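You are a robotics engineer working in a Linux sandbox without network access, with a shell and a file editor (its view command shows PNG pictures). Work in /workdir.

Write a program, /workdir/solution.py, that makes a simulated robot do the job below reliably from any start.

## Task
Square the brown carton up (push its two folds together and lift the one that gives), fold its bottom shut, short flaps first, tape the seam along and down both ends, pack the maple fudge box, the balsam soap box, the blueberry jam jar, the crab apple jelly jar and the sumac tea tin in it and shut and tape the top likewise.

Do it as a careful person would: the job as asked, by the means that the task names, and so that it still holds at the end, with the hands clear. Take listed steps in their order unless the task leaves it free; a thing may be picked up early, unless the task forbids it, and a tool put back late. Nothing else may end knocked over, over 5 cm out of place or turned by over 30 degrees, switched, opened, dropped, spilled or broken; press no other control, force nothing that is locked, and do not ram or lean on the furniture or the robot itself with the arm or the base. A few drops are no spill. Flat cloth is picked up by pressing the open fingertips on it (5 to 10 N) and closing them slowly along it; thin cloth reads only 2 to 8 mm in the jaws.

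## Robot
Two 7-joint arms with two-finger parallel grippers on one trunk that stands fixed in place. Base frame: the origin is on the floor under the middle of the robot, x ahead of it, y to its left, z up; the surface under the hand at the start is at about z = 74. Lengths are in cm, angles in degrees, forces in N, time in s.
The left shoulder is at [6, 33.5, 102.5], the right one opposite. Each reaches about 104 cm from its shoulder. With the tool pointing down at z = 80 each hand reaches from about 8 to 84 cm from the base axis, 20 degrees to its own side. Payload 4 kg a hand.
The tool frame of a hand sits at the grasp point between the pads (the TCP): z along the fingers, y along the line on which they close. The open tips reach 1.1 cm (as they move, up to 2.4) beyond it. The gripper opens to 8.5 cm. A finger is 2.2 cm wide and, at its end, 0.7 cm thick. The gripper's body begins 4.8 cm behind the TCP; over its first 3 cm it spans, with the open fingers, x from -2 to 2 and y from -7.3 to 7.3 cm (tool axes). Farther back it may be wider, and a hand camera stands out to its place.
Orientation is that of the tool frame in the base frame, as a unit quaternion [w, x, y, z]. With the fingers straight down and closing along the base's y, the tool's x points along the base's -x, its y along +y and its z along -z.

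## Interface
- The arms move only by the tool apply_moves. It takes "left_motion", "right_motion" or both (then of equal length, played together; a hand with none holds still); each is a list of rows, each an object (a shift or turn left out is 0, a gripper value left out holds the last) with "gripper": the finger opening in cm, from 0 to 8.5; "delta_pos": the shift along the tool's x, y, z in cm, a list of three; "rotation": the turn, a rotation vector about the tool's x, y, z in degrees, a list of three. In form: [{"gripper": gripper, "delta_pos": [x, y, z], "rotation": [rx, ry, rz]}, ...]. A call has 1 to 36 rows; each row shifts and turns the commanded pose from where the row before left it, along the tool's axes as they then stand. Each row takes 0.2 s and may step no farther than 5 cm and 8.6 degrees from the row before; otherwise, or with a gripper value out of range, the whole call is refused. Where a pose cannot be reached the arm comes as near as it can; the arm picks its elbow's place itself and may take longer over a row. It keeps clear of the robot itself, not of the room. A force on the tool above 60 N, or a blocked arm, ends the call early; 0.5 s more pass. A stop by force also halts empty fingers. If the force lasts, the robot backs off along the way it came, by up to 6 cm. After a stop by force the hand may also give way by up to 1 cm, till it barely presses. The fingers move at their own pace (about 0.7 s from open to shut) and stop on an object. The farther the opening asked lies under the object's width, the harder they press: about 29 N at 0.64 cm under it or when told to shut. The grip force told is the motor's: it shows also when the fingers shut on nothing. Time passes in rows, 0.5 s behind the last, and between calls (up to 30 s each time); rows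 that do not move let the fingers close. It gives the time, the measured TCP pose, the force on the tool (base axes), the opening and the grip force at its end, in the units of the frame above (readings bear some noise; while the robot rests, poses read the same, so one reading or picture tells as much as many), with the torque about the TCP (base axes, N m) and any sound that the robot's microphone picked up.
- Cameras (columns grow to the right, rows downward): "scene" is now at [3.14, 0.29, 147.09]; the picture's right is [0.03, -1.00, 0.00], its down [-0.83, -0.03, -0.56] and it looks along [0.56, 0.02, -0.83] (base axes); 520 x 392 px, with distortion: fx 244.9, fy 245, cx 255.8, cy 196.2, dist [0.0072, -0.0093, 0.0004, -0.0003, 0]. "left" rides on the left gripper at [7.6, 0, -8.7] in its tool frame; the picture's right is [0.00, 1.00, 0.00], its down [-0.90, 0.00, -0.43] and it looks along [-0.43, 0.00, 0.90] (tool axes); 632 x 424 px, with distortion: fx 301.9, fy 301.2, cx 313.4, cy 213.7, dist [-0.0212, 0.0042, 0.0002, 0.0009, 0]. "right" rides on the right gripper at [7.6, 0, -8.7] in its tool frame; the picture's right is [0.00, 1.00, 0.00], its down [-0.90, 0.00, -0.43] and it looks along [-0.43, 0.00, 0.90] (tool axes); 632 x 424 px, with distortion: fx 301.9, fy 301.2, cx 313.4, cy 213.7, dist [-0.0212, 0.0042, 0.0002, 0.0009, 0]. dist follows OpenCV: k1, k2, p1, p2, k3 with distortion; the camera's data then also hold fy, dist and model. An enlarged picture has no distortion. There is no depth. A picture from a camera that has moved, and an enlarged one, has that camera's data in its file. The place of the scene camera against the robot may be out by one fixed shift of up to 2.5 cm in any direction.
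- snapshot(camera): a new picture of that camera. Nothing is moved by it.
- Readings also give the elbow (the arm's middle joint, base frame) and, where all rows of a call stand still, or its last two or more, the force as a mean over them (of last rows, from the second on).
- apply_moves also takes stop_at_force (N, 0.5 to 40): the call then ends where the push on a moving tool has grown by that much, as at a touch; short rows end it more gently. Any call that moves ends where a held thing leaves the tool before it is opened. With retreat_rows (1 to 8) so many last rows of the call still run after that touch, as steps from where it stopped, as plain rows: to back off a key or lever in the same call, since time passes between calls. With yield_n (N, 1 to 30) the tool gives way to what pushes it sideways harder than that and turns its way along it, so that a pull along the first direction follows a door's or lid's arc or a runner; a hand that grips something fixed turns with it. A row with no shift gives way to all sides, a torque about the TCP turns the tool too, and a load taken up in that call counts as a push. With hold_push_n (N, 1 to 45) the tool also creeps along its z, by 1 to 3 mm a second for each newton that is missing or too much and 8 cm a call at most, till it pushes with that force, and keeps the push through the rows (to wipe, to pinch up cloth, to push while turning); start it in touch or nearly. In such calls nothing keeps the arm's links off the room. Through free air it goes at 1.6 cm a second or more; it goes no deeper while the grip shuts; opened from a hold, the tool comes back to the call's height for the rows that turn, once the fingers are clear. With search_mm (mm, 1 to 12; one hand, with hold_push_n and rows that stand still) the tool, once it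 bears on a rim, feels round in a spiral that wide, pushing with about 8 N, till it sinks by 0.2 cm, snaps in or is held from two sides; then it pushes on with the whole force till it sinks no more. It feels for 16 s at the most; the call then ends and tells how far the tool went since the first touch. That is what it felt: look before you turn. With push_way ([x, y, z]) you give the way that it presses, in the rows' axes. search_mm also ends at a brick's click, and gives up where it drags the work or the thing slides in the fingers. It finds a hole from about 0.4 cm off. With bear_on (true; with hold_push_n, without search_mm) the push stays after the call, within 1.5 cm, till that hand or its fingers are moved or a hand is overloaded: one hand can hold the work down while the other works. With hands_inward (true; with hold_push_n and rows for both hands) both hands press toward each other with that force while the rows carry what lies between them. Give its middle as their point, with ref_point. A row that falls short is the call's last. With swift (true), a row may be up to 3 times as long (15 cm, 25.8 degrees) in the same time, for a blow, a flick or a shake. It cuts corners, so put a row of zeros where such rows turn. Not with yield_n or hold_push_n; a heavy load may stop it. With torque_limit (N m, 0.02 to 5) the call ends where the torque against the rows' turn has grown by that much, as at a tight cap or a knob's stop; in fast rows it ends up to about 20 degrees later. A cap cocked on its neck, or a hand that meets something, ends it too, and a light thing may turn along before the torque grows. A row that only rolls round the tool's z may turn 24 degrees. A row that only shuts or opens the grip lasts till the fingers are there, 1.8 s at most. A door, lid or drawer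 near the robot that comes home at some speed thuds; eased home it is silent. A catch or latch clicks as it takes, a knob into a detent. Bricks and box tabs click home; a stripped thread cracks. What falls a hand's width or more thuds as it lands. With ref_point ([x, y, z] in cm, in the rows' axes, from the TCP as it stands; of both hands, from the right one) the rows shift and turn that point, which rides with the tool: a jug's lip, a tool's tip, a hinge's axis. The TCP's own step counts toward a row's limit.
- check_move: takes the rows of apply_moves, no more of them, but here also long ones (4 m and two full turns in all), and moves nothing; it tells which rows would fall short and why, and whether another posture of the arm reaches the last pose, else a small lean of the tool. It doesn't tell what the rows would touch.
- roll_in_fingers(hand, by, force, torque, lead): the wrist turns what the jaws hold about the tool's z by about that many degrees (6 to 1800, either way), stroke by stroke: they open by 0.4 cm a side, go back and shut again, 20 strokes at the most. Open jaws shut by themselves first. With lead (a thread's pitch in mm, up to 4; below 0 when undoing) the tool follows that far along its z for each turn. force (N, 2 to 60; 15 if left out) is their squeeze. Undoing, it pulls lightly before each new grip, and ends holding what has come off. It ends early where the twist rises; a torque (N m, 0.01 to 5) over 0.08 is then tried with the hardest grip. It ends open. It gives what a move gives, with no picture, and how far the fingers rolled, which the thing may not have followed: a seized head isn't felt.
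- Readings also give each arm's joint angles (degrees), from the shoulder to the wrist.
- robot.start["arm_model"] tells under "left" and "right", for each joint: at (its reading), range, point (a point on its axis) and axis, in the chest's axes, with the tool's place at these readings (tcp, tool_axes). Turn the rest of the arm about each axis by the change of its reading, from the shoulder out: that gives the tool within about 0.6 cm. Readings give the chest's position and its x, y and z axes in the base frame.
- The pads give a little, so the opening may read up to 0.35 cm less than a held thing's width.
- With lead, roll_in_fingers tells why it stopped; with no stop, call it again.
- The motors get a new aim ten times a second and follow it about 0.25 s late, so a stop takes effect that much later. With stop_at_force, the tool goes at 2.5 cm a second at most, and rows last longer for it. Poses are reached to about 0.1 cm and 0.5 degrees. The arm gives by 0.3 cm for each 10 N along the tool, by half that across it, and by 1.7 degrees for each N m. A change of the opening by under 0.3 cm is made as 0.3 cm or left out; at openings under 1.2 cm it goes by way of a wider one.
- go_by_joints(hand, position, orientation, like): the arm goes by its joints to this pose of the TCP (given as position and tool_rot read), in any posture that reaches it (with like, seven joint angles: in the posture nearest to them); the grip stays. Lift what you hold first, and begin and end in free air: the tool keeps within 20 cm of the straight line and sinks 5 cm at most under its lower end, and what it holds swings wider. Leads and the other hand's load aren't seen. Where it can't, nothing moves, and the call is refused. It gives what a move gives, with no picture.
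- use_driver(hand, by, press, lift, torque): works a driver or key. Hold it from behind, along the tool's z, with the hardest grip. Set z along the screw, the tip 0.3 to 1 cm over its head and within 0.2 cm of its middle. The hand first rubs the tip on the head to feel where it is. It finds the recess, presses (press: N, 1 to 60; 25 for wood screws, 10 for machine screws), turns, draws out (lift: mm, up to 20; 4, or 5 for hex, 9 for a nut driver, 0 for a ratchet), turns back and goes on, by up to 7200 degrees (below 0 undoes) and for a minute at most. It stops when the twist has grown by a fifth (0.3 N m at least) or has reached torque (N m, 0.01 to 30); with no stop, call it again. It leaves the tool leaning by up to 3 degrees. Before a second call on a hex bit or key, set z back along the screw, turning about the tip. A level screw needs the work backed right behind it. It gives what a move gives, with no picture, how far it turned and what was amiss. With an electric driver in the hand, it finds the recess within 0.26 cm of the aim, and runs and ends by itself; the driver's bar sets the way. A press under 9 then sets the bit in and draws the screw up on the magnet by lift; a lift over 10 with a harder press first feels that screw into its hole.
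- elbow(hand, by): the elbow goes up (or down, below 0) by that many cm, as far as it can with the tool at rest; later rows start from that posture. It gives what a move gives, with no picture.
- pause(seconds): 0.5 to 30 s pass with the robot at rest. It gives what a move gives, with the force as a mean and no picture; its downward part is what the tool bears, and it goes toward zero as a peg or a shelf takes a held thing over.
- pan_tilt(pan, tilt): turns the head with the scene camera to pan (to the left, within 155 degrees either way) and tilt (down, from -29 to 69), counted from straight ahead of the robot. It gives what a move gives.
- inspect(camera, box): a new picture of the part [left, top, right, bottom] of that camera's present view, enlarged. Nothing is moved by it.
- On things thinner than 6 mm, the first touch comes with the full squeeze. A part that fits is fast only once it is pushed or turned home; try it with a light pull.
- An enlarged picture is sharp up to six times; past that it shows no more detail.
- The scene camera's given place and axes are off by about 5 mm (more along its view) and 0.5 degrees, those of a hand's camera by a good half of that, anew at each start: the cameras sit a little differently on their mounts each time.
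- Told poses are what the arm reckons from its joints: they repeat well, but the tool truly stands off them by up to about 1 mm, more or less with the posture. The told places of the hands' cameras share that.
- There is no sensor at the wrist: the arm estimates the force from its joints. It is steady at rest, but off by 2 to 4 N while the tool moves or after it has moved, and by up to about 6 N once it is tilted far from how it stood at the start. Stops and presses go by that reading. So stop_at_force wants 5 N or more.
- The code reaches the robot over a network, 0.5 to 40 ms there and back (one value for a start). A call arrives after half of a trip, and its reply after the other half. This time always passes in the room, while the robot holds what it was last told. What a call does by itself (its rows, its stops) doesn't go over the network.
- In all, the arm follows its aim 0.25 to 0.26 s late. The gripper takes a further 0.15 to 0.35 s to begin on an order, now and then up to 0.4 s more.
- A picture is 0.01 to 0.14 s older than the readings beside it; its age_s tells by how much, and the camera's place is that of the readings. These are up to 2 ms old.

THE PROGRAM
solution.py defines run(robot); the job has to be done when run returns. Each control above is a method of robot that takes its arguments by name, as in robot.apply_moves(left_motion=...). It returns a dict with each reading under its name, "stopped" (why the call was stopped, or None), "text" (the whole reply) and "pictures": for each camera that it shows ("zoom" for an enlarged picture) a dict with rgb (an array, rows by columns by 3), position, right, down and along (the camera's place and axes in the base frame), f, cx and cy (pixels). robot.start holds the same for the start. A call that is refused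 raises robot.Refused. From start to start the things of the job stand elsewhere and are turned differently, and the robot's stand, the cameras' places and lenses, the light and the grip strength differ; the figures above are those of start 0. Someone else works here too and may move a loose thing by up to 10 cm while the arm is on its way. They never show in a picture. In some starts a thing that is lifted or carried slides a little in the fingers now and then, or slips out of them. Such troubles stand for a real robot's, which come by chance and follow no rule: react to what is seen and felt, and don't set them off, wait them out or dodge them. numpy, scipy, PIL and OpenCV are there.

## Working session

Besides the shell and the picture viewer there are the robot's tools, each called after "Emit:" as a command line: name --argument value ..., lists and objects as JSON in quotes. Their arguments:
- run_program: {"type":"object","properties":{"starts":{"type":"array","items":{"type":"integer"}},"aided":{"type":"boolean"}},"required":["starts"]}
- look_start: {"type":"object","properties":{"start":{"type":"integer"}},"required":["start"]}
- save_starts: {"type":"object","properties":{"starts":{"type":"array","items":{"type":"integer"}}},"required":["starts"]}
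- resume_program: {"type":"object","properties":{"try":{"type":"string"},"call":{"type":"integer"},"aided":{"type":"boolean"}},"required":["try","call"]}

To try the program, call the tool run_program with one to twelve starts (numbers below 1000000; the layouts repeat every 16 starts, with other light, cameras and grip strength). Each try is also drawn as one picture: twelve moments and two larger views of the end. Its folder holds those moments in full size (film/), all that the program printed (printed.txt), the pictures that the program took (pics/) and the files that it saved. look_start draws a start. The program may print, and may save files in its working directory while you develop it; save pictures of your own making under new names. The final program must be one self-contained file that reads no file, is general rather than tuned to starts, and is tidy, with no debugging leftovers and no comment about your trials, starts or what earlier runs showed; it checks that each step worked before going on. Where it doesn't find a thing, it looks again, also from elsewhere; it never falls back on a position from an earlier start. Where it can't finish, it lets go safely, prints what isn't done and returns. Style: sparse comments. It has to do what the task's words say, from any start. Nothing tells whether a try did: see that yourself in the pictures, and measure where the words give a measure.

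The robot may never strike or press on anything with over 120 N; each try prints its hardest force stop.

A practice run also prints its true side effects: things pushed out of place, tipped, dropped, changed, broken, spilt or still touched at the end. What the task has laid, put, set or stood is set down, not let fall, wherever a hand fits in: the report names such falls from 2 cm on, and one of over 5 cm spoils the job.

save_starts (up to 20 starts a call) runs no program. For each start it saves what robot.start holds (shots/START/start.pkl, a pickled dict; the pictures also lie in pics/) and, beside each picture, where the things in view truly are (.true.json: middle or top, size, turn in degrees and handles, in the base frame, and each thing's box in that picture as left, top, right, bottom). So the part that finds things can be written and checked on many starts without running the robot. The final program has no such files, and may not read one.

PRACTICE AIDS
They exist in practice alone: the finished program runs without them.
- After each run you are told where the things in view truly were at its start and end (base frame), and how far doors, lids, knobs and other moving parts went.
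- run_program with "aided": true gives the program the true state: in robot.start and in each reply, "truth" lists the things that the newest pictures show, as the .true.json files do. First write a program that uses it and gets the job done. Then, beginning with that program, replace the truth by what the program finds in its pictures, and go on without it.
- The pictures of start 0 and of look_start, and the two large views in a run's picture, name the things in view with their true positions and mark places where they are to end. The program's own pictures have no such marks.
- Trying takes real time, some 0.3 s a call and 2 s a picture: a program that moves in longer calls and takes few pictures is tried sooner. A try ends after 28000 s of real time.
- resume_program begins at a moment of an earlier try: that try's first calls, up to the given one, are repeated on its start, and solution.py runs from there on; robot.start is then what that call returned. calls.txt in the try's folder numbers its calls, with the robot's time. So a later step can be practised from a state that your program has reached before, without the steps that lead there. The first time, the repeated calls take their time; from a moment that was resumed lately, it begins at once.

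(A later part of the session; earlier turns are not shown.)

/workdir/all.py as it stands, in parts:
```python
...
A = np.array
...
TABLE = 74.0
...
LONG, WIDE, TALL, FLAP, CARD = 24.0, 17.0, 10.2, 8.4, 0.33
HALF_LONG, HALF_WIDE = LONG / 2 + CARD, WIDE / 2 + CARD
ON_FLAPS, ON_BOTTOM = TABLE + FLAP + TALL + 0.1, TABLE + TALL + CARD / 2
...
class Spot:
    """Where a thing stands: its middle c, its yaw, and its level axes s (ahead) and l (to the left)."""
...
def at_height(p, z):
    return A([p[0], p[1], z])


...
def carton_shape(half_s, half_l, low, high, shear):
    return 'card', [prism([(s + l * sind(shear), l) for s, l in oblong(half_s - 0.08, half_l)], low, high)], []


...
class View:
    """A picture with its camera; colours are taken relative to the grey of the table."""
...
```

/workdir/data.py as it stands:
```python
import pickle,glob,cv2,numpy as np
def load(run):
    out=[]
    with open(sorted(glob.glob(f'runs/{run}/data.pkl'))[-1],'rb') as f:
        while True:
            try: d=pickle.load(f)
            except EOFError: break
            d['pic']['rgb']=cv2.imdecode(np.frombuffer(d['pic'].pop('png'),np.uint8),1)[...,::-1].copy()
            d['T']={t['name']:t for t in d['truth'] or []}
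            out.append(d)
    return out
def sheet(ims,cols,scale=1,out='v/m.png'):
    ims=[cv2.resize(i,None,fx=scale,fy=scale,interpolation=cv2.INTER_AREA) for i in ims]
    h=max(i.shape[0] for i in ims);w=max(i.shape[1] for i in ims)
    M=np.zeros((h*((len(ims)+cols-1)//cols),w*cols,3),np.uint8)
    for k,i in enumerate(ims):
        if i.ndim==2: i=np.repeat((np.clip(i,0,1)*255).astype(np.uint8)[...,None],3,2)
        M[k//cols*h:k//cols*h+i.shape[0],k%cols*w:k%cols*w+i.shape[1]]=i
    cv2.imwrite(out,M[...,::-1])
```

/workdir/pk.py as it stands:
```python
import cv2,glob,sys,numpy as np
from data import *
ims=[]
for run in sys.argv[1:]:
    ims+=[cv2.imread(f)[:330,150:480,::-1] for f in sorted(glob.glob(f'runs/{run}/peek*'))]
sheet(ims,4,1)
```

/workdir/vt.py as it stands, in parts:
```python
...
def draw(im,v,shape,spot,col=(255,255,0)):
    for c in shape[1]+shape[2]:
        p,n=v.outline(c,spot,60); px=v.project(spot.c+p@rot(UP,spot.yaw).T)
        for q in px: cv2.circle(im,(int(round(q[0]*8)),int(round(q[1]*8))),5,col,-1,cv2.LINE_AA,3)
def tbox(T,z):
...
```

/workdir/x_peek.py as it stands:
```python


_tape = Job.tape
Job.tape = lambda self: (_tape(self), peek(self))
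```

Emit:
run_program --starts '[41,50,53,60]' --aided true

```text
start 41: the program ran to its end; ended at 1039 s after 483 calls; force stops 0; side effects: none; picture: runs/055_start41/film.png
truly, at the start (base frame, cm): brown carton middle [45.2, -6.0, 74.2], turned -97.0 degrees; maple fudge box middle [39.0, 21.6, 75.7], turned -175.0 degrees; brown carton inside top [40.7, -5.4, 82.8], turned -97.0 degrees; balsam soap box middle [46.8, 12.6, 75.4], turned -97.0 degrees; blueberry jam jar middle [25.6, 8.4, 77.0], turned 78.0 degrees; crab apple jelly jar middle [28.0, 23.1, 77.0], turned -141.0 degrees; sumac tea tin middle [58.6, 10.9, 77.1], turned -121.0 degrees; carton leaflet middle [71.6, -18.0, 87.3], turned -106.0 degrees; brown carton back top flap middle [52.5, -23.9, 75.2], turned to 0.0 degrees (shut 90.0, open 0.0); brown carton front top flap middle [54.5, -7.1, 74.2], turned to 0.0 degrees (shut 90.0, open 0.0); brown carton left top flap middle [54.5, -3.5, 74.9], turned to 0.0 degrees (shut 90.0, open 0.0); brown carton back wall middle [43.2, -22.8, 75.2], turned to 178.0 degrees (shut 90.0, open 0.0); brown carton left wall middle [45.6, -2.5, 74.9], turned to 2.0 degrees (shut 90.0, open 0.0); brown carton back bottom flap middle [33.9, -21.7, 75.2], turned to 0.0 degrees (shut 90.0, open 0.0); brown carton front bottom flap middle [35.8, -4.9, 74.2], turned to 0.0 degrees (shut 90.0, open 0.0); brown carton left bottom flap middle [36.6, -1.4, 74.9], turned to 0.0 degrees (shut 90.0, open 0.0)
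truly, at the end (base frame, cm): brown carton middle [37.4, 3.9, 79.2], turned 29.0 degrees; maple fudge box middle [35.9, -7.0, 76.5], turned -151.0 degrees; balsam soap box middle [48.5, 0.0, 76.1], turned -151.0 degrees; blueberry jam jar middle [42.8, -3.2, 77.3], turned 20.0 degrees; crab apple jelly jar middle [43.6, -8.6, 77.3], turned 69.0 degrees; sumac tea tin middle [38.5, 0.2, 77.4], turned 84.0 degrees; red tape gun middle [38.3, -42.1, 76.9], turned 9.0 degrees; brown carton left top flap middle [35.0, -7.3, 83.9], turned to 90.0 degrees (shut 90.0, open 0.0); brown carton left wall middle [31.3, -9.5, 79.2], turned to 87.7 degrees (shut 90.0, open 0.0); brown carton back wall middle [46.5, -10.9, 79.2], turned to 92.3 degrees (shut 90.0, open 0.0); brown carton back top flap middle [44.4, -7.2, 84.3], turned to 90.2 degrees (shut 90.0, open 0.0)
truly, parts that move: brown carton back top flap turns from 90 (shut) to 0 (open) degrees: 0 at the start, -0.3 to 90.3 on the way, 90.2 at the end; brown carton front top flap turns from 90 (shut) to 0 (open) degrees: 0 at the start, 0 to 90.3 on the way, 90.2 at the end; brown carton left top flap turns from 90 (shut) to 0 (open) degrees: 0 at the start, 0 to 130.5 on the way, 90 at the end; brown carton back wall turns from 90 (shut) to 0 (open) degrees: 178 at the start, 87.4 to 178 on the way, 92.3 at the end; brown carton left wall turns from 90 (shut) to 0 (open) degrees: 2 at the start, 2 to 92.6 on the way, 87.7 at the end; brown carton back bottom flap turns from 90 (shut) to 0 (open) degrees: 0 at the start, -0.1 to 90.3 on the way, 90 at the end; brown carton front bottom flap turns from 90 (shut) to 0 (open) degrees: 0 at the start, -3 to 90.3 on the way, 90 at the end; brown carton left bottom flap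 turns from 90 (shut) to 0 (open) degrees: 0 at the start, 0 to 136 on the way, 89.7 at the end
Once more: the carton slipped from the hands.
Once more: the tape gun slipped out.
done; calls 482 cpu 52

start 50: the program ran to its end; ended at 878 s after 390 calls; force stops 0; side effects: none; picture: runs/055_start50/film.png
truly, at the start (base frame, cm): brown carton middle [52.0, -4.5, 74.2], turned -90.0 degrees; maple fudge box middle [53.7, 31.5, 75.7], turned -145.0 degrees; brown carton inside top [47.5, -4.5, 82.8], turned -90.0 degrees; balsam soap box middle [61.5, 12.7, 75.4], turned 171.0 degrees; blueberry jam jar middle [43.8, 32.8, 77.0], turned -3.0 degrees; crab apple jelly jar middle [42.2, 18.6, 77.0], turned 61.0 degrees; sumac tea tin middle [72.5, 20.4, 77.1], turned 93.0 degrees; brown carton back wall middle [52.0, -21.5, 75.2], turned to 178.0 degrees (shut 90.0, open 0.0); brown carton back bottom flap middle [42.6, -21.5, 75.2], turned to 0.0 degrees (shut 90.0, open 0.0); brown carton back top flap middle [61.4, -21.5, 75.2], turned to 0.0 degrees (shut 90.0, open 0.0); brown carton left wall middle [52.0, -1.0, 74.9], turned to 2.0 degrees (shut 90.0, open 0.0); brown carton front bottom flap middle [42.6, -4.5, 74.2], turned to 0.0 degrees (shut 90.0, open 0.0); brown carton front top flap middle [61.4, -4.5, 74.2], turned to 0.0 degrees (shut 90.0, open 0.0); brown carton left bottom flap middle [43.0, -1.0, 74.9], turned to 0.0 degrees (shut 90.0, open 0.0); brown carton left top flap middle [61.0, -1.0, 74.9], turned to 0.0 degrees (shut 90.0, open 0.0); red tape gun middle [53.8, -47.8, 76.9], turned 5.0 degrees
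truly, at the end (base frame, cm): brown carton middle [45.0, -0.9, 79.2], turned 20.0 degrees; maple fudge box middle [41.6, -11.3, 76.5], turned -160.0 degrees; balsam soap box middle [55.5, -6.1, 76.1], turned 20.0 degrees; blueberry jam jar middle [48.9, -8.6, 77.3], turned 13.0 degrees; crab apple jelly jar middle [49.2, -14.2, 77.3], turned 51.0 degrees; sumac tea tin middle [45.4, -4.1, 77.4], turned 170.0 degrees; red tape gun middle [53.9, -47.9, 76.9], turned 6.0 degrees; brown carton left top flap middle [40.9, -11.5, 83.9], turned to 90.0 degrees (shut 90.0, open 0.0); brown carton left wall middle [36.9, -13.1, 79.2], turned to 87.7 degrees (shut 90.0, open 0.0); brown carton back top flap middle [50.1, -12.9, 84.3], turned to 90.2 degrees (shut 90.0, open 0.0); brown carton back wall middle [51.6, -16.9, 79.2], turned to 92.3 degrees (shut 90.0, open 0.0); brown carton left bottom flap middle [40.9, -11.5, 74.5], turned to 89.7 degrees (shut 90.0, open 0.0)
truly, parts that move: brown carton back wall turns from 90 (shut) to 0 (open) degrees: 178 at the start, 88.2 to 178 on the way, 92.3 at the end; brown carton back bottom flap turns from 90 (shut) to 0 (open) degrees: 0 at the start, -0.3 to 90.3 on the way, 90 at the end; brown carton back top flap turns from 90 (shut) to 0 (open) degrees: 0 at the start, -0.7 to 90.3 on the way, 90.2 at the end; brown carton left wall turns from 90 (shut) to 0 (open) degrees: 2 at the start, 2 to 91.8 on the way, 87.7 at the end; brown carton front bottom flap turns from 90 (shut) to 0 (open) degrees: 0 at the start, -2.6 to 90.3 on the way, 90 at the end; brown carton front top flap turns from 90 (shut) to 0 (open) degrees: 0 at the start, -0.4 to 90.3 on the way, 90.2 at the end; brown carton left bottom flap turns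 from 90 (shut) to 0 (open) degrees: 0 at the start, 0 to 134.7 on the way, 89.7 at the end; brown carton left top flap turns from 90 (shut) to 0 (open) degrees: 0 at the start, 0 to 130.5 on the way, 90 at the end
done; calls 389 cpu 39

start 53: the program ran to its end; ended at 881 s after 389 calls; force stops 0; side effects: none; picture: runs/055_start53/film.png
truly, at the start (base frame, cm): brown carton middle [41.7, -10.0, 74.2], turned -83.0 degrees; maple fudge box middle [57.3, 29.1, 75.7], turned 145.0 degrees; brown carton inside top [37.3, -10.5, 82.8], turned -83.0 degrees; balsam soap box middle [64.9, -1.4, 75.4], turned -159.0 degrees; blueberry jam jar middle [41.0, 12.5, 77.0], turned 54.0 degrees; crab apple jelly jar middle [36.1, 25.8, 77.0], turned -113.0 degrees; sumac tea tin middle [57.5, 17.0, 77.1], turned -21.0 degrees; brown carton left wall middle [41.3, -6.5, 74.9], turned to 2.0 degrees (shut 90.0, open 0.0); brown carton back wall middle [43.7, -26.9, 75.2], turned to 178.0 degrees (shut 90.0, open 0.0); brown carton front top flap middle [51.1, -8.9, 74.2], turned to 0.0 degrees (shut 90.0, open 0.0); brown carton left top flap middle [50.3, -5.5, 74.9], turned to 0.0 degrees (shut 90.0, open 0.0); brown carton back top flap middle [53.0, -25.8, 75.2], turned to 0.0 degrees (shut 90.0, open 0.0); brown carton left bottom flap middle [32.4, -7.5, 74.9], turned to 0.0 degrees (shut 90.0, open 0.0); brown carton front bottom flap middle [32.4, -11.1, 74.2], turned to 0.0 degrees (shut 90.0, open 0.0); brown carton back bottom flap middle [34.4, -27.9, 75.2], turned to 0.0 degrees (shut 90.0, open 0.0)
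truly, at the end (base frame, cm): brown carton middle [45.6, -1.7, 79.2], turned 19.0 degrees; maple fudge box middle [42.1, -12.0, 76.5], turned 19.0 degrees; balsam soap box middle [55.7, -7.2, 76.1], turned -161.0 degrees; blueberry jam jar middle [49.4, -9.5, 77.3], turned 43.0 degrees; crab apple jelly jar middle [49.5, -15.0, 77.3], turned 116.0 degrees; sumac tea tin middle [45.9, -5.1, 77.4], turned 177.0 degrees; red tape gun middle [57.4, -48.2, 76.9], turned -10.0 degrees; brown carton left top flap middle [41.3, -12.2, 83.9], turned to 90.0 degrees (shut 90.0, open 0.0); brown carton left wall middle [37.3, -13.8, 79.2], turned to 87.7 degrees (shut 90.0, open 0.0); brown carton back top flap middle [50.5, -13.8, 84.3], turned to 90.2 degrees (shut 90.0, open 0.0); brown carton back wall middle [51.9, -17.9, 79.2], turned to 92.3 degrees (shut 90.0, open 0.0); brown carton left bottom flap middle [41.3, -12.2, 74.5], turned to 89.7 degrees (shut 90.0, open 0.0)
truly, parts that move: brown carton left wall turns from 90 (shut) to 0 (open) degrees: 2 at the start, 2 to 90.4 on the way, 87.7 at the end; brown carton back wall turns from 90 (shut) to 0 (open) degrees: 178 at the start, 89.6 to 178 on the way, 92.3 at the end; brown carton front top flap turns from 90 (shut) to 0 (open) degrees: 0 at the start, -0.6 to 90.3 on the way, 90.2 at the end; brown carton left top flap turns from 90 (shut) to 0 (open) degrees: 0 at the start, 0 to 130.6 on the way, 90 at the end; brown carton back top flap turns from 90 (shut) to 0 (open) degrees: 0 at the start, -0.4 to 90.3 on the way, 90.2 at the end; brown carton left bottom flap turns from 90 (shut) to 0 (open) degrees: 0 at the start, 0 to 134.4 on the way, 89.7 at the end; brown carton front bottom flap turns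 from 90 (shut) to 0 (open) degrees: 0 at the start, -2.6 to 90.3 on the way, 90 at the end; brown carton back bottom flap turns from 90 (shut) to 0 (open) degrees: 0 at the start, -0.3 to 90.3 on the way, 90 at the end
done; calls 388 cpu 39

start 60: the program ran to its end; ended at 975 s after 423 calls; force stops 0; side effects: none; picture: runs/055_start60/film.png
truly, at the start (base frame, cm): brown carton middle [35.4, -4.3, 74.2], turned -92.0 degrees; maple fudge box middle [41.0, 22.5, 75.7], turned 74.0 degrees; brown carton inside top [30.9, -4.1, 82.8], turned -92.0 degrees; balsam soap box middle [54.6, 30.5, 75.4], turned 51.0 degrees; blueberry jam jar middle [39.1, 32.7, 77.0], turned -48.0 degrees; crab apple jelly jar middle [49.3, 11.5, 77.0], turned 147.0 degrees; sumac tea tin middle [31.1, 20.7, 77.1], turned 37.0 degrees; brown carton back top flap middle [44.2, -21.6, 75.2], turned to 0.0 degrees (shut 90.0, open 0.0); brown carton front top flap middle [44.8, -4.6, 74.2], turned to 0.0 degrees (shut 90.0, open 0.0); brown carton left top flap middle [44.5, -1.1, 74.9], turned to 0.0 degrees (shut 90.0, open 0.0); brown carton back wall middle [34.8, -21.3, 75.2], turned to 178.0 degrees (shut 90.0, open 0.0); brown carton left wall middle [35.5, -0.8, 74.9], turned to 2.0 degrees (shut 90.0, open 0.0); carton leaflet middle [72.2, -3.9, 87.3], turned -96.0 degrees; brown carton back bottom flap middle [25.4, -20.9, 75.2], turned to 0.0 degrees (shut 90.0, open 0.0); brown carton left bottom flap middle [26.5, -0.5, 74.9], turned to 0.0 degrees (shut 90.0, open 0.0); brown carton front bottom flap middle [26.0, -4.0, 74.2], turned to 0.0 degrees (shut 90.0, open 0.0)
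truly, at the end (base frame, cm): brown carton middle [37.6, 4.8, 79.2], turned 30.0 degrees; maple fudge box middle [35.7, -5.9, 76.5], turned 28.0 degrees; balsam soap box middle [48.5, 1.1, 76.1], turned 28.0 degrees; blueberry jam jar middle [43.2, -2.3, 77.4], turned -110.0 degrees; crab apple jelly jar middle [43.9, -7.8, 77.3], turned 164.0 degrees; sumac tea tin middle [38.4, 1.7, 77.4], turned 65.0 degrees; red tape gun middle [47.9, -44.8, 76.9], turned 4.0 degrees; brown carton left top flap middle [35.2, -6.3, 83.9], turned to 90.0 degrees (shut 90.0, open 0.0); brown carton left wall middle [31.6, -8.6, 79.2], turned to 87.7 degrees (shut 90.0, open 0.0); brown carton back wall middle [46.7, -10.0, 79.2], turned to 92.3 degrees (shut 90.0, open 0.0); brown carton back top flap middle [44.6, -6.2, 84.3], turned to 90.2 degrees (shut 90.0, open 0.0)
truly, parts that move: brown carton back top flap turns from 90 (shut) to 0 (open) degrees: 0 at the start, -0.5 to 90.3 on the way, 90.2 at the end; brown carton front top flap turns from 90 (shut) to 0 (open) degrees: 0 at the start, -1.3 to 90.3 on the way, 90.2 at the end; brown carton left top flap turns from 90 (shut) to 0 (open) degrees: 0 at the start, 0 to 130.5 on the way, 90 at the end; brown carton back wall turns from 90 (shut) to 0 (open) degrees: 178 at the start, 88.7 to 178 on the way, 92.3 at the end; brown carton left wall turns from 90 (shut) to 0 (open) degrees: 2 at the start, 2 to 91.3 on the way, 87.7 at the end; brown carton back bottom flap turns from 90 (shut) to 0 (open) degrees: 0 at the start, -0.3 to 90.3 on the way, 90 at the end; brown carton left bottom flap turns from 90 (shut) to 0 (open) degrees: 0 at the start, 0 to 136.3 on the way, 89.7 at the end; brown carton front bottom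 flap turns from 90 (shut) to 0 (open) degrees: 0 at the start, -2.5 to 90.3 on the way, 90 at the end
done; calls 422 cpu 42
```

```bash
cd /workdir && python3 pk.py 055_start41 055_start50 055_start53 055_start60; ls runs/055_start*/peek* | tr '\n' ' '
```

```text
runs/055_start41/peek249_1.png runs/055_start41/peek254_-1.png runs/055_start41/peek474_1.png runs/055_start41/peek478_-1.png runs/055_start50/peek187_1.png runs/055_start50/peek192_-1.png runs/055_start50/peek380_1.png runs/055_start50/peek385_-1.png runs/055_start53/peek186_1.png runs/055_start53/peek191_-1.png runs/055_start53/peek379_1.png runs/055_start53/peek384_-1.png runs/055_start60/peek192_1.png runs/055_start60/peek197_-1.png runs/055_start60/peek413_1.png runs/055_start60/peek418_-1.png 
```

View /workdir/v/m.png

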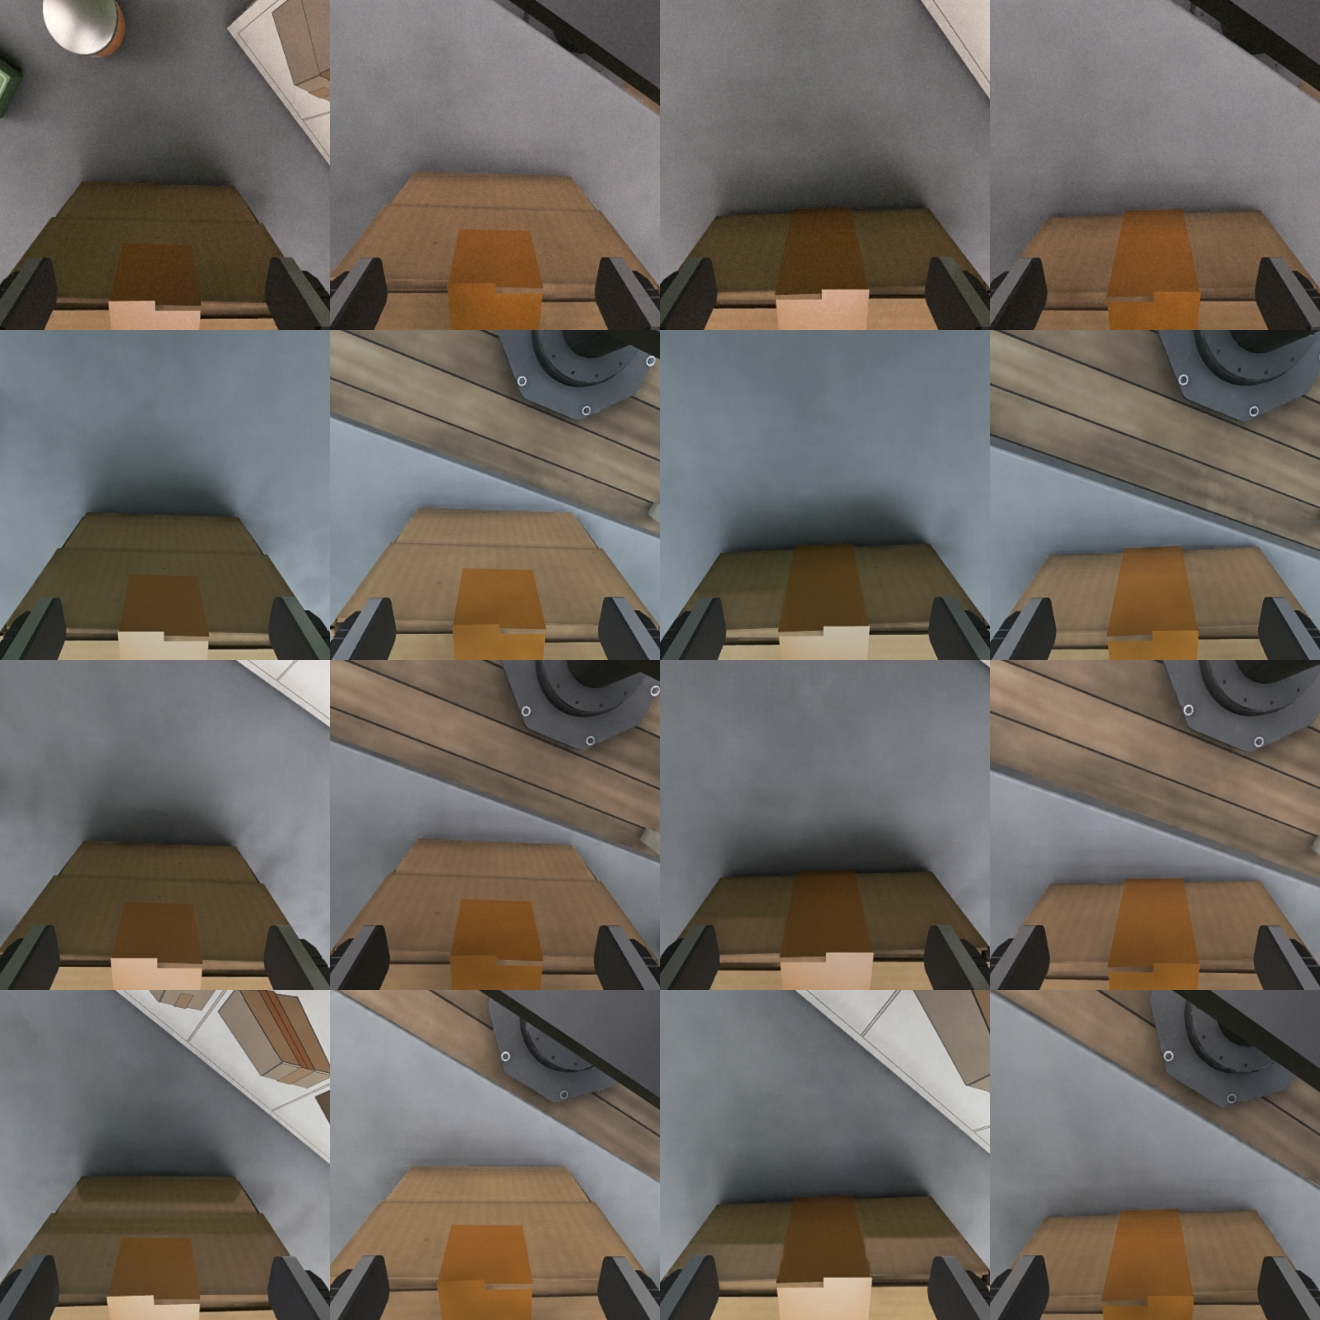

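```bash
cd /workdir && for s in 41 50 53 60; do echo "== $s"; grep "===" runs/055_start$s/log.txt | awk '{printf "%s:%s ", $3, $NF}'; echo; grep -n "left the tool\|blocked\|reach\|REFUSED\|thud\|None" runs/055_start$s/log.txt | sed 's/, /,/g; s/ appl / /; s/the commanded pose is now.*//; s/the held thing left the tool/LEFT/' | cut -d: -f2- | cut -c1-190; done
```

```text
== 41
0:0 1:27 2:74 3:96 4:113 5:145 6:178 7:258 8:276 9:386 10:415 
102 t181 lock:1253 r[42.0,-30.4,94.5] F[0,0,0] g4.9/0 stopped in row 3 (right hand): LEFT; 
112 t216 lock:1276 r[42.0,-17.7,94.2] F[0,0,0] g8.0/0 stopped in row 3 (right hand): LEFT; 
EYE 115 tube None score 0.25
125 t248 tumble:1329 l[43.2,-0.2,87.5] F[2,1,2] g6.0/0 r[41.6,-29.0,87.7] F[1,-2,-1] g6.1/0 stopped in row 5 (left hand): LEFT; 
EYE 133 tube None score 0.31
EYE 138 tube None score 0.31
143 t286 tumble:1334 l[46.1,11.2,87.4] F[-1,-3,0] g6.0/0 r[40.8,-18.5,87.4] F[1,-1,-1] g6.0/0 stopped in row 4 (right hand): LEFT; 
176 t374 shut:1444 r[46.6,-4.0,96.2] F[1,-1,-1] g5.9/0 stopped in row 4 (right hand): LEFT; 
203 t419 lay_tape:1625 l[34.9,-8.0,94.8] F[1,-1,-1] g7.0/0 stopped in row 2 (left hand): LEFT; 
223 t456 put_gun_back:1573 r[34.2,-49.5,91.3] F[1,0,0] g0.0/16 stopped in row 15 (right hand): LEFT; 
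241 t489 tape:1660 l[38.8,3.5,95.6] F[0,0,0] g4.9/0 stopped in row 3 (left hand): LEFT; 
272 t576 tumble:1334 l[40.8,8.4,82.3] F[1,-2,-1] g5.9/0 r[43.0,-15.2,82.3] F[1,-1,0] g5.9/0 stopped in row 4 (left hand): LEFT; 
325 t692 place:1093 l[34.1,32.0,87.9] F[-1,0,0] g4.4/0 stopped in row 4 (left hand): LEFT; 
EYE 328 in_carton blueb None score 0.09
367 t794 place:1093 l[62.7,14.8,88.0] F[0,-2,-2] g4.6/0 stopped in row 4 (left hand): LEFT; 
EYE 370 in_carton sumac None score 0.40
413 t908 shut:1444 r[45.8,-4.4,86.8] F[-1,-1,0] g5.9/0 stopped in row 3 (right hand): LEFT; 
439 t948 lay_tape:1625 l[33.9,-8.2,87.4] F[0,1,-2] g7.0/0 stopped in row 4 (left hand): LEFT; 
466 t996 tape:1660 l[38.2,3.0,87.2] F[1,0,-2] g4.9/0 stopped in row 3 (left hand): LEFT; 
== 50
0:0 1:27 2:40 3:55 4:72 5:89 6:125 7:196 8:215 9:293 10:321 
61 t120 lock:1253 r[48.6,-34.0,94.8] F[-3,-1,-1] g5.0/0 stopped in row 3 (right hand): LEFT; 
71 t155 lock:1276 r[48.6,-21.5,94.4] F[-2,0,0] g7.0/0 stopped in row 3 (right hand): LEFT; 
87 t194 tumble:1334 l[52.1,5.5,87.4] F[3,3,-2] g6.0/0 r[46.9,-24.2,87.4] F[-4,-3,0] g6.0/0 stopped in row 4 (left hand): LEFT; 
123 t287 shut:1444 r[51.9,-10.5,96.3] F[-1,-2,-1] g6.0/0 stopped in row 4 (right hand): LEFT; 
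151 t331 lay_tape:1625 l[39.4,-12.5,95.9] F[4,1,2] g7.0/0 stopped in row 4 (left hand): LEFT; 
178 t380 tape:1660 l[45.5,-2.0,95.4] F[3,3,1] g5.0/0 stopped in row 3 (left hand): LEFT; 
211 t466 tumble:1334 l[44.9,2.6,82.2] F[3,2,1] g6.0/0 r[50.8,-20.7,82.3] F[-4,-1,-2] g6.0/0 stopped in row 4 (left hand): LEFT; 
EYE 292 in_carton sumac None score 0.43
319 t736 shut:1444 r[51.9,-10.3,86.8] F[-2,-1,0] g6.0/0 stopped in row 3 (right hand): LEFT; 
345 t776 lay_tape:1625 l[39.4,-12.2,87.0] F[1,4,1] g7.0/0 stopped in row 3 (left hand): LEFT; 
370 t823 tape:1660 l[45.6,-1.7,87.0] F[3,4,1] g5.0/0 stopped in row 3 (left hand): LEFT; 
== 53
0:0 1:27 2:40 3:56 4:73 5:90 6:125 7:195 8:214 9:291 10:321 
62 t114 lock:1253 r[42.6,-34.1,94.3] F[0,-1,-1] g5.0/0 stopped in row 3 (right hand): LEFT; 
72 t142 lock:1276 r[42.8,-21.5,94.5] F[2,-1,1] g7.0/0 stopped in row 3 (right hand): LEFT; 
EYE 75 tube None score 0.29
88 t181 tumble:1334 l[52.8,4.8,87.4] F[0,-1,-4] g6.0/0 r[47.6,-24.7,87.4] F[-2,-2,0] g6.0/0 stopped in row 3 (left hand): LEFT; 
123 t274 shut:1444 r[52.4,-11.4,95.3] F[1,-3,1] g6.0/0 stopped in row 3 (right hand): LEFT; 
150 t316 lay_tape:1625 l[40.1,-13.2,95.9] F[-1,2,-3] g7.0/0 stopped in row 4 (left hand): LEFT; 
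177 t364 tape:1660 l[46.4,-2.8,95.3] F[0,2,0] g5.0/0 stopped in row 3 (left hand): LEFT; 
210 t454 tumble:1334 l[44.7,1.3,82.2] F[1,0,-5] g6.0/0 r[52.7,-20.8,82.2] F[0,-2,0] g6.0/0 stopped in row 3 (left hand): LEFT; 
319 t747 shut:1444 r[52.3,-11.4,87.8] F[-1,0,1] g6.0/0 stopped in row 4 (right hand): LEFT; 
344 t785 lay_tape:1625 l[39.9,-13.0,87.3] F[-1,1,-2] g7.0/0 stopped in row 4 (left hand): LEFT; 
369 t832 tape:1660 l[46.0,-2.7,86.8] F[0,2,-1] g5.0/0 stopped in row 3 (left hand): LEFT; 
== 60
0:0 1:28 2:51 3:65 4:82 5:99 6:133 7:201 8:225 9:328 10:356 
71 t128 lock:1253 r[41.9,-33.8,94.5] F[0,1,-2] g5.0/0 stopped in row 3 (right hand): LEFT; 
81 t162 lock:1276 r[42.0,-20.9,94.6] F[0,1,0] g7.0/0 stopped in row 3 (right hand): LEFT; 
EYE 84 tube None score 0.32
97 t201 tumble:1334 l[45.5,11.6,87.4] F[1,-2,-4] g6.0/0 r[40.4,-17.8,87.5] F[-2,0,1] g5.9/0 stopped in row 3 (left hand): LEFT; 
131 t296 shut:1444 r[45.4,-3.8,95.5] F[-2,-1,0] g6.0/0 stopped in row 3 (right hand): LEFT; 
159 t339 lay_tape:1625 l[33.5,-7.6,94.9] F[0,0,-1] g7.0/0 stopped in row 3 (left hand): LEFT; 
184 t387 tape:1660 l[37.9,3.8,96.8] F[0,-1,-3] g4.9/0 stopped in row 4 (left hand): LEFT; 
218 t496 tumble:1334 l[40.6,8.7,82.2] F[1,-4,-6] g5.9/0 r[42.5,-14.4,82.4] F[-2,2,0] g5.9/0 stopped in row 3 (left hand): LEFT; 
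379 t875 lay_tape:1625 l[33.7,-7.4,86.4] F[1,-1,-2] g6.9/0 stopped in row 3 (left hand): LEFT; 
405 t923 tape:1660 l[37.9,3.9,87.2] F[1,0,-4] g4.9/0 stopped in row 3 (left hand): LEFT; 
```

```bash
cd /workdir && ./lg 055_start41 113 146 200; echo; grep "EYE" runs/055_start*/log.txt | grep "carton \|tube" | sed 's/runs.055_start//; s/.log.txt:EYE//; s/, /,/g' | cut -c1-90
```

```text
113 t218 lock:1276 r[42.1,-17.7,97.3] F[1,0,0] g7.1/0   
EYE 115 tube None score 0.25
116 t221 tumble:1321 l[35.4,4.8,98.0] F[0,0,0] g6.0/0   
117 t228 tumble:1321 go_b l[38.1,4.0,94.4] F[-1,0,-1] g6.0/0   q[-21,30,-57,115,-10,34,23] 
118 t235 tumble:1321 go_b l[42.0,2.1,96.4] F[-1,-1,0] g6.0/0   q[0,23,-31,106,-22,42,-102] 
119 t236 tumble:1321 r[42.1,-17.7,97.4] F[1,0,1] g6.1/0   
120 t238 tumble:1321 r[42.2,-34.2,96.5] F[0,0,0] g6.1/0   
121 t243 tumble:1322 l[42.1,0.5,86.4] F[0,0,0] g6.0/0 r[42.2,-32.8,86.5] F[0,0,1] g6.1/0   
EYE 123 tube ([0.2,-0.9,0.0],-0.4) score 0.30
124 t246 tumble:1325 l[42.3,-2.0,86.5] F[-1,16,2] g6.1/3 r[42.3,-30.4,86.5] F[0,-15,1] g6.1/2   
125 t248 tumble:1329 l[43.2,-0.2,87.5] F[2,1,2] g6.0/0 r[41.6,-29.0,87.7] F[1,-2,-1] g6.1/0 stopped in row 5 (left hand): LEFT; 
126 t250 tumble:1334 l[43.3,2.4,87.5] F[2,-2,-1] g5.9/0 r[41.4,-31.6,87.8] F[1,0,1] g6.1/0   
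127 t250 tumble:1334 l[43.4,6.5,91.4] F[0,-2,1] g5.9/0 r[41.2,-35.7,91.7] F[0,1,0] g6.1/0   
128 t252 back_off:345 l[43.6,7.8,103.4] F[1,-2,-1] g5.9/0   
129 t255 back_off:345 r[41.2,-36.9,103.7] F[0,0,-1] g6.1/0   
130 t258 back_off:346 l[34.2,45.0,103.0] F[1,-1,1] g5.9/0   
131 t260 back_off:346 r[34.0,-45.0,103.0] F[2,1,1] g6.1/0   
EYE 133 tube None score 0.31
134 t264 tumble:1321 l[42.2,2.1,96.5] F[1,-2,0] g5.9/0   
135 t266 tumble:1321 r[42.1,-34.4,96.4] F[0,-1,0] g6.1/0   
136 t271 tumble:1322 l[42.2,0.6,86.5] F[0,-1,2] g5.9/0 r[42.0,-32.9,86.4] F[0,0,0] g6.1/0   
EYE 138 tube None score 0.31
139 t273 tumble:1325 l[42.1,-2.0,86.4] F[-2,15,3] g6.0/2 r[42.1,-30.4,86.4] F[0,-14,0] g6.1/1   
140 t281 tumble:1329 l[46.3,3.9,88.9] F[1,12,-1] g6.2/5 r[41.2,-24.0,88.8] F[1,-15,-2] g6.1/5   
141 t283 tumble:1329 l[46.2,10.3,88.8] F[2,12,-1] g6.2/4 r[41.2,-17.6,88.8] F[0,-16,-1] g6.2/5   
142 t285 tumble:1330 l[46.2,10.3,87.9] F[0,12,11] g6.3/6 r[41.1,-17.6,87.6] F[0,-16,8] g6.2/8   
143 t286 tumble:1334 l[46.1,11.2,87.4] F[-1,-3,0] g6.0/0 r[40.8,-18.5,87.4] F[1,-1,-1] g6.0/0 stopped in row 4 (right hand): LEFT; 
144 t287 tumble:1334 l[46.3,12.3,87.5] F[-1,-3,0] g6.0/0 r[40.6,-19.5,87.5] F[2,-1,-1] g6.0/0   
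145 t288 tumble:1334 l[47.0,16.2,91.5] F[0,-2,0] g6.0/0 r[40.0,-23.5,91.5] F[2,0,-2] g6.0/0   
146 t291 shut:1403 l[34.0,45.1,103.0] F[-1,0,0] g6.0/0   

41 115 tube None score 0.25
41 123 tube ([0.2,-0.9,0.0],-0.4) score 0.30
41 133 tube None score 0.31
41 138 tube None score 0.31
41 149 carton [42.5,-3.7] 80 err [-0.55,-0.31,-0.0] -0.5 score 0.64
41 157 carton [42.7,-3.2] 30 err [0.2,-0.23,-0.0] -0.1 score 0.55
41 260 carton [42.3,-3.3] 30 err [0.09,-0.17,-0.0] -0.4 score 0.60
41 267 carton [42.3,-3.3] 30 err [0.1,-0.16,-0.0] -0.4 score 0.62
41 278 carton [42.4,-3.4] 5 err [0.2,-0.05,-0.0] 0.1 score 0.48
41 280 carton [42.4,-3.4] 5 err [0.2,-0.05,-0.0] 0.1 score 0.49
41 286 carton [41.9,-3.6] 30 err [0.02,-0.14,-0.0] -0.4 score 0.49
41 302 in_carton maple [35.8,-7.1] 29 err [-0.19,-0.04,0.5] -0.2 score 0.77
41 305 carton [41.9,-3.6] 30 err [0.02,-0.11,-0.0] -0.4 score 0.54
41 316 in_carton balsa [48.6,0.3] 29 err [0.22,0.06,0.5] -0.9 score 0.90
41 319 carton [41.9,-3.6] 30 err [0.03,-0.12,-0.0] -0.4 score 0.54
41 328 in_carton blueb None score 0.09
41 332 carton [41.9,-3.6] 30 err [0.03,-0.12,-0.0] -0.3 score 0.54
41 343 in_carton blueb [42.8,-3.1] 30 err [0.13,0.03,0.5] 0.0 score 1.01
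41 346 carton [41.9,-3.6] 30 err [0.03,-0.12,-0.0] -0.4 score 0.54
41 357 in_carton crab  [43.7,-8.7] 30 err [0.02,-0.2,0.5] 0.0 score 1.01
41 361 carton [41.9,-3.6] 30 err [0.04,-0.11,-0.0] -0.4 score 0.54
41 370 in_carton sumac None score 0.40
41 374 carton [41.9,-3.6] 30 err [0.02,-0.11,-0.0] -0.3 score 0.53
41 385 in_carton sumac [38.1,0.5] 30 err [-0.01,0.31,0.5] 0.0 score 0.53
41 388 carton [41.9,-3.6] 30 err [0.03,-0.12,-0.0] -0.3 score 0.52
41 395 carton [41.9,-3.6] 30 err [0.04,-0.11,-0.0] -0.4 score 0.47
50 74 tube ([0.5,-0.4,0.0],0.1) score 0.28
50 82 tube ([0.5,-0.4,0.0],0.3) score 0.34
50 95 carton [48.3,-9.0] 81 err [0.03,-0.25,-0.0] 0.1 score 0.67
50 103 carton [48.1,-9.2] 21 err [0.11,-0.1,-0.0] -0.3 score 0.52
50 198 carton [47.6,-9.1] 20 err [-0.1,0.01,-0.0] -0.5 score 0.53
50 206 carton [47.6,-9.2] 21 err [-0.08,-0.03,-0.0] -0.5 score 0.54
50 217 carton [47.6,-9.1] 14 err [-0.22,0.03,-0.0] -0.1 score 0.48
50 230 in_carton maple [40.5,-10.8] 14 err [-0.31,-0.02,0.5] -0.1 score 0.68
50 233 carton [47.6,-9.1] 14 err [-0.22,0.03,-0.0] -0.2 score 0.48
50 245 in_carton balsa [55.4,-7.2] 14 err [0.19,-0.14,0.5] -0.2 score 0.94
50 248 carton [47.6,-9.1] 14 err [-0.21,0.02,-0.0] -0.2 score 0.47
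50 259 in_carton blueb [48.5,-9.1] 14 err [0.03,-0.18,0.5] 0.0 score 1.02
50 262 carton [47.6,-9.1] 14 err [-0.23,0.03,-0.0] -0.2 score 0.47
50 275 in_carton crab  [47.9,-14.7] 14 err [-0.19,-0.19,0.5] 0.0 score 0.96
50 278 carton [47.6,-9.1] 14 err [-0.22,0.04,-0.0] -0.1 score 0.47
50 292 in_carton sumac None score 0.43
50 295 carton [47.6,-9.1] 14 err [-0.21,0.04,-0.0] -0.2 score 0.47
50 301 carton [48.3,-8.9] 20 err [-0.15,-0.02,-0.0] -0.3 score 0.50
53 75 tube None score 0.29
53 83 tube ([0.5,-0.5,0.0],-0.4) score 0.28
53 95 carton [49.1,-9.5] 81 err [0.05,-0.2,-0.0] -0.4 score 0.53
53 103 carton [48.8,-9.9] 20 err [0.08,-0.15,-0.0] 0.2 score 0.53
53 197 carton [48.5,-9.9] 20 err [-0.05,-0.02,-0.0] -0.2 score 0.47
53 205 carton [48.5,-9.9] 20 err [-0.03,-0.02,-0.0] -0.1 score 0.49
53 216 carton [48.5,-9.8] 20 err [-0.15,0.04,-0.0] -0.4 score 0.43
53 229 in_carton maple [41.5,-12.2] 19 err [-0.55,-0.03,0.5] 0.2 score 0.73
53 232 carton [48.5,-9.8] 20 err [-0.16,0.03,-0.0] -0.4 score 0.42
53 244 in_carton balsa [55.8,-7.2] 19 err [0.12,-0.15,0.5] -0.6 score 0.93
53 247 carton [48.5,-9.8] 20 err [-0.15,0.03,-0.0] -0.4 score 0.42
53 258 in_carton blueb [49.3,-9.6] 20 err [-0.0,-0.13,0.5] 0.0 score 0.92
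53 261 carton [48.5,-9.8] 20 err [-0.16,0.03,-0.0] -0.4 score 0.43
53 274 in_carton crab  [49.2,-15.3] 20 err [-0.3,-0.2,0.5] 0.0 score 1.01
53 279 carton [48.5,-9.8] 20 err [-0.15,0.04,-0.0] -0.4 score 0.43
53 290 in_carton sumac [45.4,-4.9] 20 err [-0.16,0.3,0.5] 0.0 score 0.51
53 293 carton [48.5,-9.8] 20 err [-0.15,0.03,-0.0] -0.4 score 0.43
53 299 carton [48.5,-9.8] 20 err [-0.15,-0.03,-0.0] -0.2 score 0.47
60 84 tube None score 0.32
60 92 tube ([0.2,-0.5,0.0],-0.2) score 0.40
60 105 carton [41.4,-2.6] 81 err [0.05,0.25,-0.0] 0.4 score 0.46
60 112 carton [41.6,-2.9] 29 err [0.23,-0.03,-0.0] -2.2 score 0.40
60 203 carton [41.2,-2.9] 29 err [0.14,0.14,-0.0] -2.4 score 0.36
60 213 carton [41.2,-2.9] 29 err [0.15,0.13,-0.0] -2.4 score 0.37
60 227 carton [41.4,-2.6] 4 err [-0.07,0.27,-0.0] -0.3 score 0.35
60 229 carton [41.3,-2.6] 4 err [-0.11,0.27,-0.0] -0.4 score 0.35
60 236 carton [41.6,-2.9] 29 err [-0.08,-0.01,-0.0] -1.7 score 0.34
60 252 in_carton maple [35.2,-6.4] 30 err [-0.13,-0.06,0.5] -0.4 score 0.76
60 255 carton [41.6,-2.8] 30 err [-0.12,0.02,-0.0] -1.5 score 0.33
60 266 in_carton balsa [48.0,1.1] 29 err [0.03,0.15,0.5] 0.1 score 0.92
60 270 carton [41.6,-2.9] 30 err [-0.12,-0.0,-0.0] -1.4 score 0.33
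60 281 in_carton blueb [42.7,-2.5] 30 err [-0.07,0.08,0.5] 0.0 score 0.87
60 284 carton [41.6,-2.8] 29 err [-0.12,0.07,-0.0] -2.0 score 0.33
60 294 carton [41.6,-2.8] 30 err [-0.11,0.02,-0.0] -1.4 score 0.33
60 309 in_carton crab  [43.6,-7.9] 30 err [0.02,0.05,0.5] 0.0 score 1.03
60 314 carton [41.6,-2.9] 29 err [-0.14,0.01,-0.0] -1.6 score 0.33
60 326 in_carton sumac [37.7,1.4] 29 err [-0.14,0.24,0.5] 0.0 score 0.47
60 330 carton [41.6,-2.8] 29 err [-0.13,0.02,-0.0] -1.6 score 0.32
60 337 carton [41.6,-2.8] 29 err [-0.15,0.02,-0.0] -1.1 score 0.33
```

```bash
cd /workdir && cat data.py vt.py | cut -c1-200; python3 - <<'E'
from data import *
D=load('055_start41')
for d in D:
    if d['call'] in (123,133,138):
        print(d['call'],[(n[13:],t['centre'],t.get('now')) for n,t in d['T'].items() if 'wall' in n or n=='brown carton'])
E
sed -n 124,127p runs/055_start41/calls.txt | cut -c1-300; ls runs/055_start41 | tr '\n' ' '
```

```text
import pickle,glob,cv2,numpy as np
def load(run):
    out=[]
    with open(sorted(glob.glob(f'runs/{run}/data.pkl'))[-1],'rb') as f:
        while True:
            try: d=pickle.load(f)
            except EOFError: break
            d['pic']['rgb']=cv2.imdecode(np.frombuffer(d['pic'].pop('png'),np.uint8),1)[...,::-1].copy()
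            d['T']={t['name']:t for t in d['truth'] or []}
            out.append(d)
    return out
def sheet(ims,cols,scale=1,out='v/m.png'):
    ims=[cv2.resize(i,None,fx=scale,fy=scale,interpolation=cv2.INTER_AREA) for i in ims]
    h=max(i.shape[0] for i in ims);w=max(i.shape[1] for i in ims)
    M=np.zeros((h*((len(ims)+cols-1)//cols),w*cols,3),np.uint8)
    for k,i in enumerate(ims):
        if i.ndim==2: i=np.repeat((np.clip(i,0,1)*255).astype(np.uint8)[...,None],3,2)
        M[k//cols*h:k//cols*h+i.shape[0],k%cols*w:k%cols*w+i.shape[1]]=i
    cv2.imwrite(out,M[...,::-1])
import sys,time,vis0
from data import load,sheet
exec(''.join(open('src/'+f).read() for f in ('a_kin.py','c_eyes.py')))
def tspot(T,n):
    t=T[n]
    if n=='brown carton':
        f=Spot(at_height(t['centre'],TABLE),t['yaw']+90); return Spot(f.at(l=-8.5),f.yaw)
    if n=='red tape gun':
        g=Spot(at_height(t['centre'],GUN_LEVEL),t['yaw']); return Spot(g.at(-8.9,-1.67),g.yaw)
    if n=='carton leaflet':
        L=Spot(at_height(t['centre'],TABLE),t['yaw']+90); return Spot(L.at(-9.65),L.yaw)
    return Spot(at_height(t['centre'],TABLE),t['yaw'])
def draw(im,v,shape,spot,col=(255,255,0)):
    for c in shape[1]+shape[2]:
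        p,n=v.outline(c,spot,60); px=v.project(spot.c+p@rot(UP,spot.yaw).T)
        for q in px: cv2.circle(im,(int(round(q[0]*8)),int(round(q[1]*8))),5,col,-1,cv2.LINE_AA,3)
def tbox(T,z):
    g=lambda n:A(T['brown carton'+n]['centre']) if 'brown carton'+n in T else None
    f=g(''); yaw=T['brown carton']['yaw']
    if g(' back wall') is not None: c=(f+g(' back wall'))/2
    elif g(' left wall') is not None and g(' right wall') is not None: c=(g(' left wall')+g(' right wall'))/2
    else:
        w=g(' left wall') if g(' left wall') is not None else g(' right wall'); s=frame(yaw)[0]
        if w is None: return None
        c=w-s*12*np.sign((w-f)@s)
    return Spot(at_height(c,z),wrap(yaw-45,180)+45)
123 [('', [42.2, -16.2, 74.2], None), ('right wall', [42.3, -28.9, 82.9], 86.4), ('left wall', [42.1, -4.5, 82.9], 86.4), ('back wall', [42.3, -17.2, 91.5], 93.6)]
133 [('', [42.6, -13.6, 74.2], None), ('right wall', [42.2, -26.4, 82.9], 85.7), ('back wall', [42.8, -14.9, 91.6], 94.3)]
138 [('', [42.6, -13.6, 74.2], None), ('left wall', [43.2, -2.1, 82.9], 85.7), ('right wall', [42.2, -26.4, 82.9], 85.7), ('back wall', [42.8, -14.9, 91.6], 94.3)]
124 245.6 s apply_moves
125 248.1 s apply_moves
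126 249.6 s apply_moves
127 250.5 s apply_moves
calls.txt data.pkl film film.png log.txt peek249_1.png peek254_-1.png peek474_1.png peek478_-1.png pics printed.txt solution.py state0.pkl state1.pkl state10.pkl state100.pkl state2.pkl state3.pkl state4.pkl state5.pkl state6.pkl state7.pkl state8.pkl state9.pkl 
```

```bash
cd /workdir && cat > t_box2.py <<'E'
from vt import *
import pickle,glob
def cases(runs):
    for run in runs:
        D=load(run); st=pickle.load(open(f'runs/{run}/state1.pkl','rb'))['eyes']
        steps=sorted((pickle.load(open(f,'rb'))['calls'],int(f.split('state')[1][:-4])) for f in glob.glob(f'runs/{run}/state*.pkl'))
        Z=[d for d in D if d['kind']=='carton']
        for a,b in zip(Z[::2],Z[1::2]):
            step=[s for c,s in steps if c<b['call']][-1]
            T=b['T']
            if 'brown carton' not in T: continue
            if step==4:
                if 'brown carton back wall' not in T: continue
                t=Spot(at_height((A(T['brown carton']['centre'])+T['brown carton back wall']['centre'])/2,TABLE+HALF_WIDE),T['brown carton']['yaw']+90)
                size=TALL/2+FLAP,HALF_LONG,TABLE+2*HALF_WIDE
            else:
                z=ON_FLAPS if step<8 else ON_BOTTOM; size=HALF_LONG,HALF_WIDE,z+(CARD/2 if step==7 else FLAP)
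                t=tbox(T,z)
            if t: yield run,b['call'],step,View(a['pic'],st['shift']['scene'],st['turn']),View(b['pic'],st['shift']['scene'],st['turn']),b,t,size
if __name__=='__main__':
    ims=[]
    for run,call,step,va,v,d,t,size in cases(['055_start41','055_start60','055_start53']):
        if (run[-2:],call) in (('41',133),('41',138),('53',75),('60',112),('60',203),('60',236)):
            im=d['pic']['rgb'].copy(); draw(im,v,carton_shape(*size[:2],TABLE-t.c[2],size[2]-t.c[2],0),t,(0,255,255))
            ims.append(cv2.resize(im,(440,int(440*im.shape[0]/im.shape[1]))))
    sheet(ims,3,1)
E
python3 t_box2.py; grep "EYE shifts" runs/055_start*/log.txt runs/049*/log.txt| cut -c6-200
```

```text
055_start41/log.txt:EYE shifts {'left': [-0.55, 0.24, 0.2], 'right': [-0.33, 0.29, -0.01], 'scene': [0.87, 0.27, 2.09]} -0.27
055_start50/log.txt:EYE shifts {'left': [-0.24, 0.08, -0.4], 'right': [0.3, -0.09, -0.19], 'scene': [1.25, -0.52, 0.31]} 0.08
055_start53/log.txt:EYE shifts {'left': [-0.49, -0.08, 0.22], 'right': [0.19, 0.15, 0.1], 'scene': [0.68, 1.83, 0.82]} -0.04
055_start60/log.txt:EYE shifts {'left': [-0.04, 0.22, -0.37], 'right': [-0.01, 0.16, 0.37], 'scene': [-0.52, 0.08, -0.71]} -1.07
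049_start57/log.txt:EYE shifts {'left': [-0.2, 0.16, 0.03], 'right': [-0.18, 0.16, 0.09], 'scene': [0.98, 1.51, 1.16]} -0.77
049_start60/log.txt:EYE shifts {'left': [-0.06, 0.14, -0.59], 'right': [-0.0, 0.16, 0.36], 'scene': [-0.54, 0.08, -0.68]} -1.07
049_start64/log.txt:EYE shifts {'left': [-0.28, -0.03, 0.04], 'right': [-0.32, 0.14, -0.21], 'scene': [-1.0, 1.64, -0.89]} -0.42
049_start65/log.txt:EYE shifts {'left': [-0.25, 0.23, 0.17], 'right': [0.03, 0.22, -0.01], 'scene': [-0.2, -1.24, 0.51]} 0.17
```

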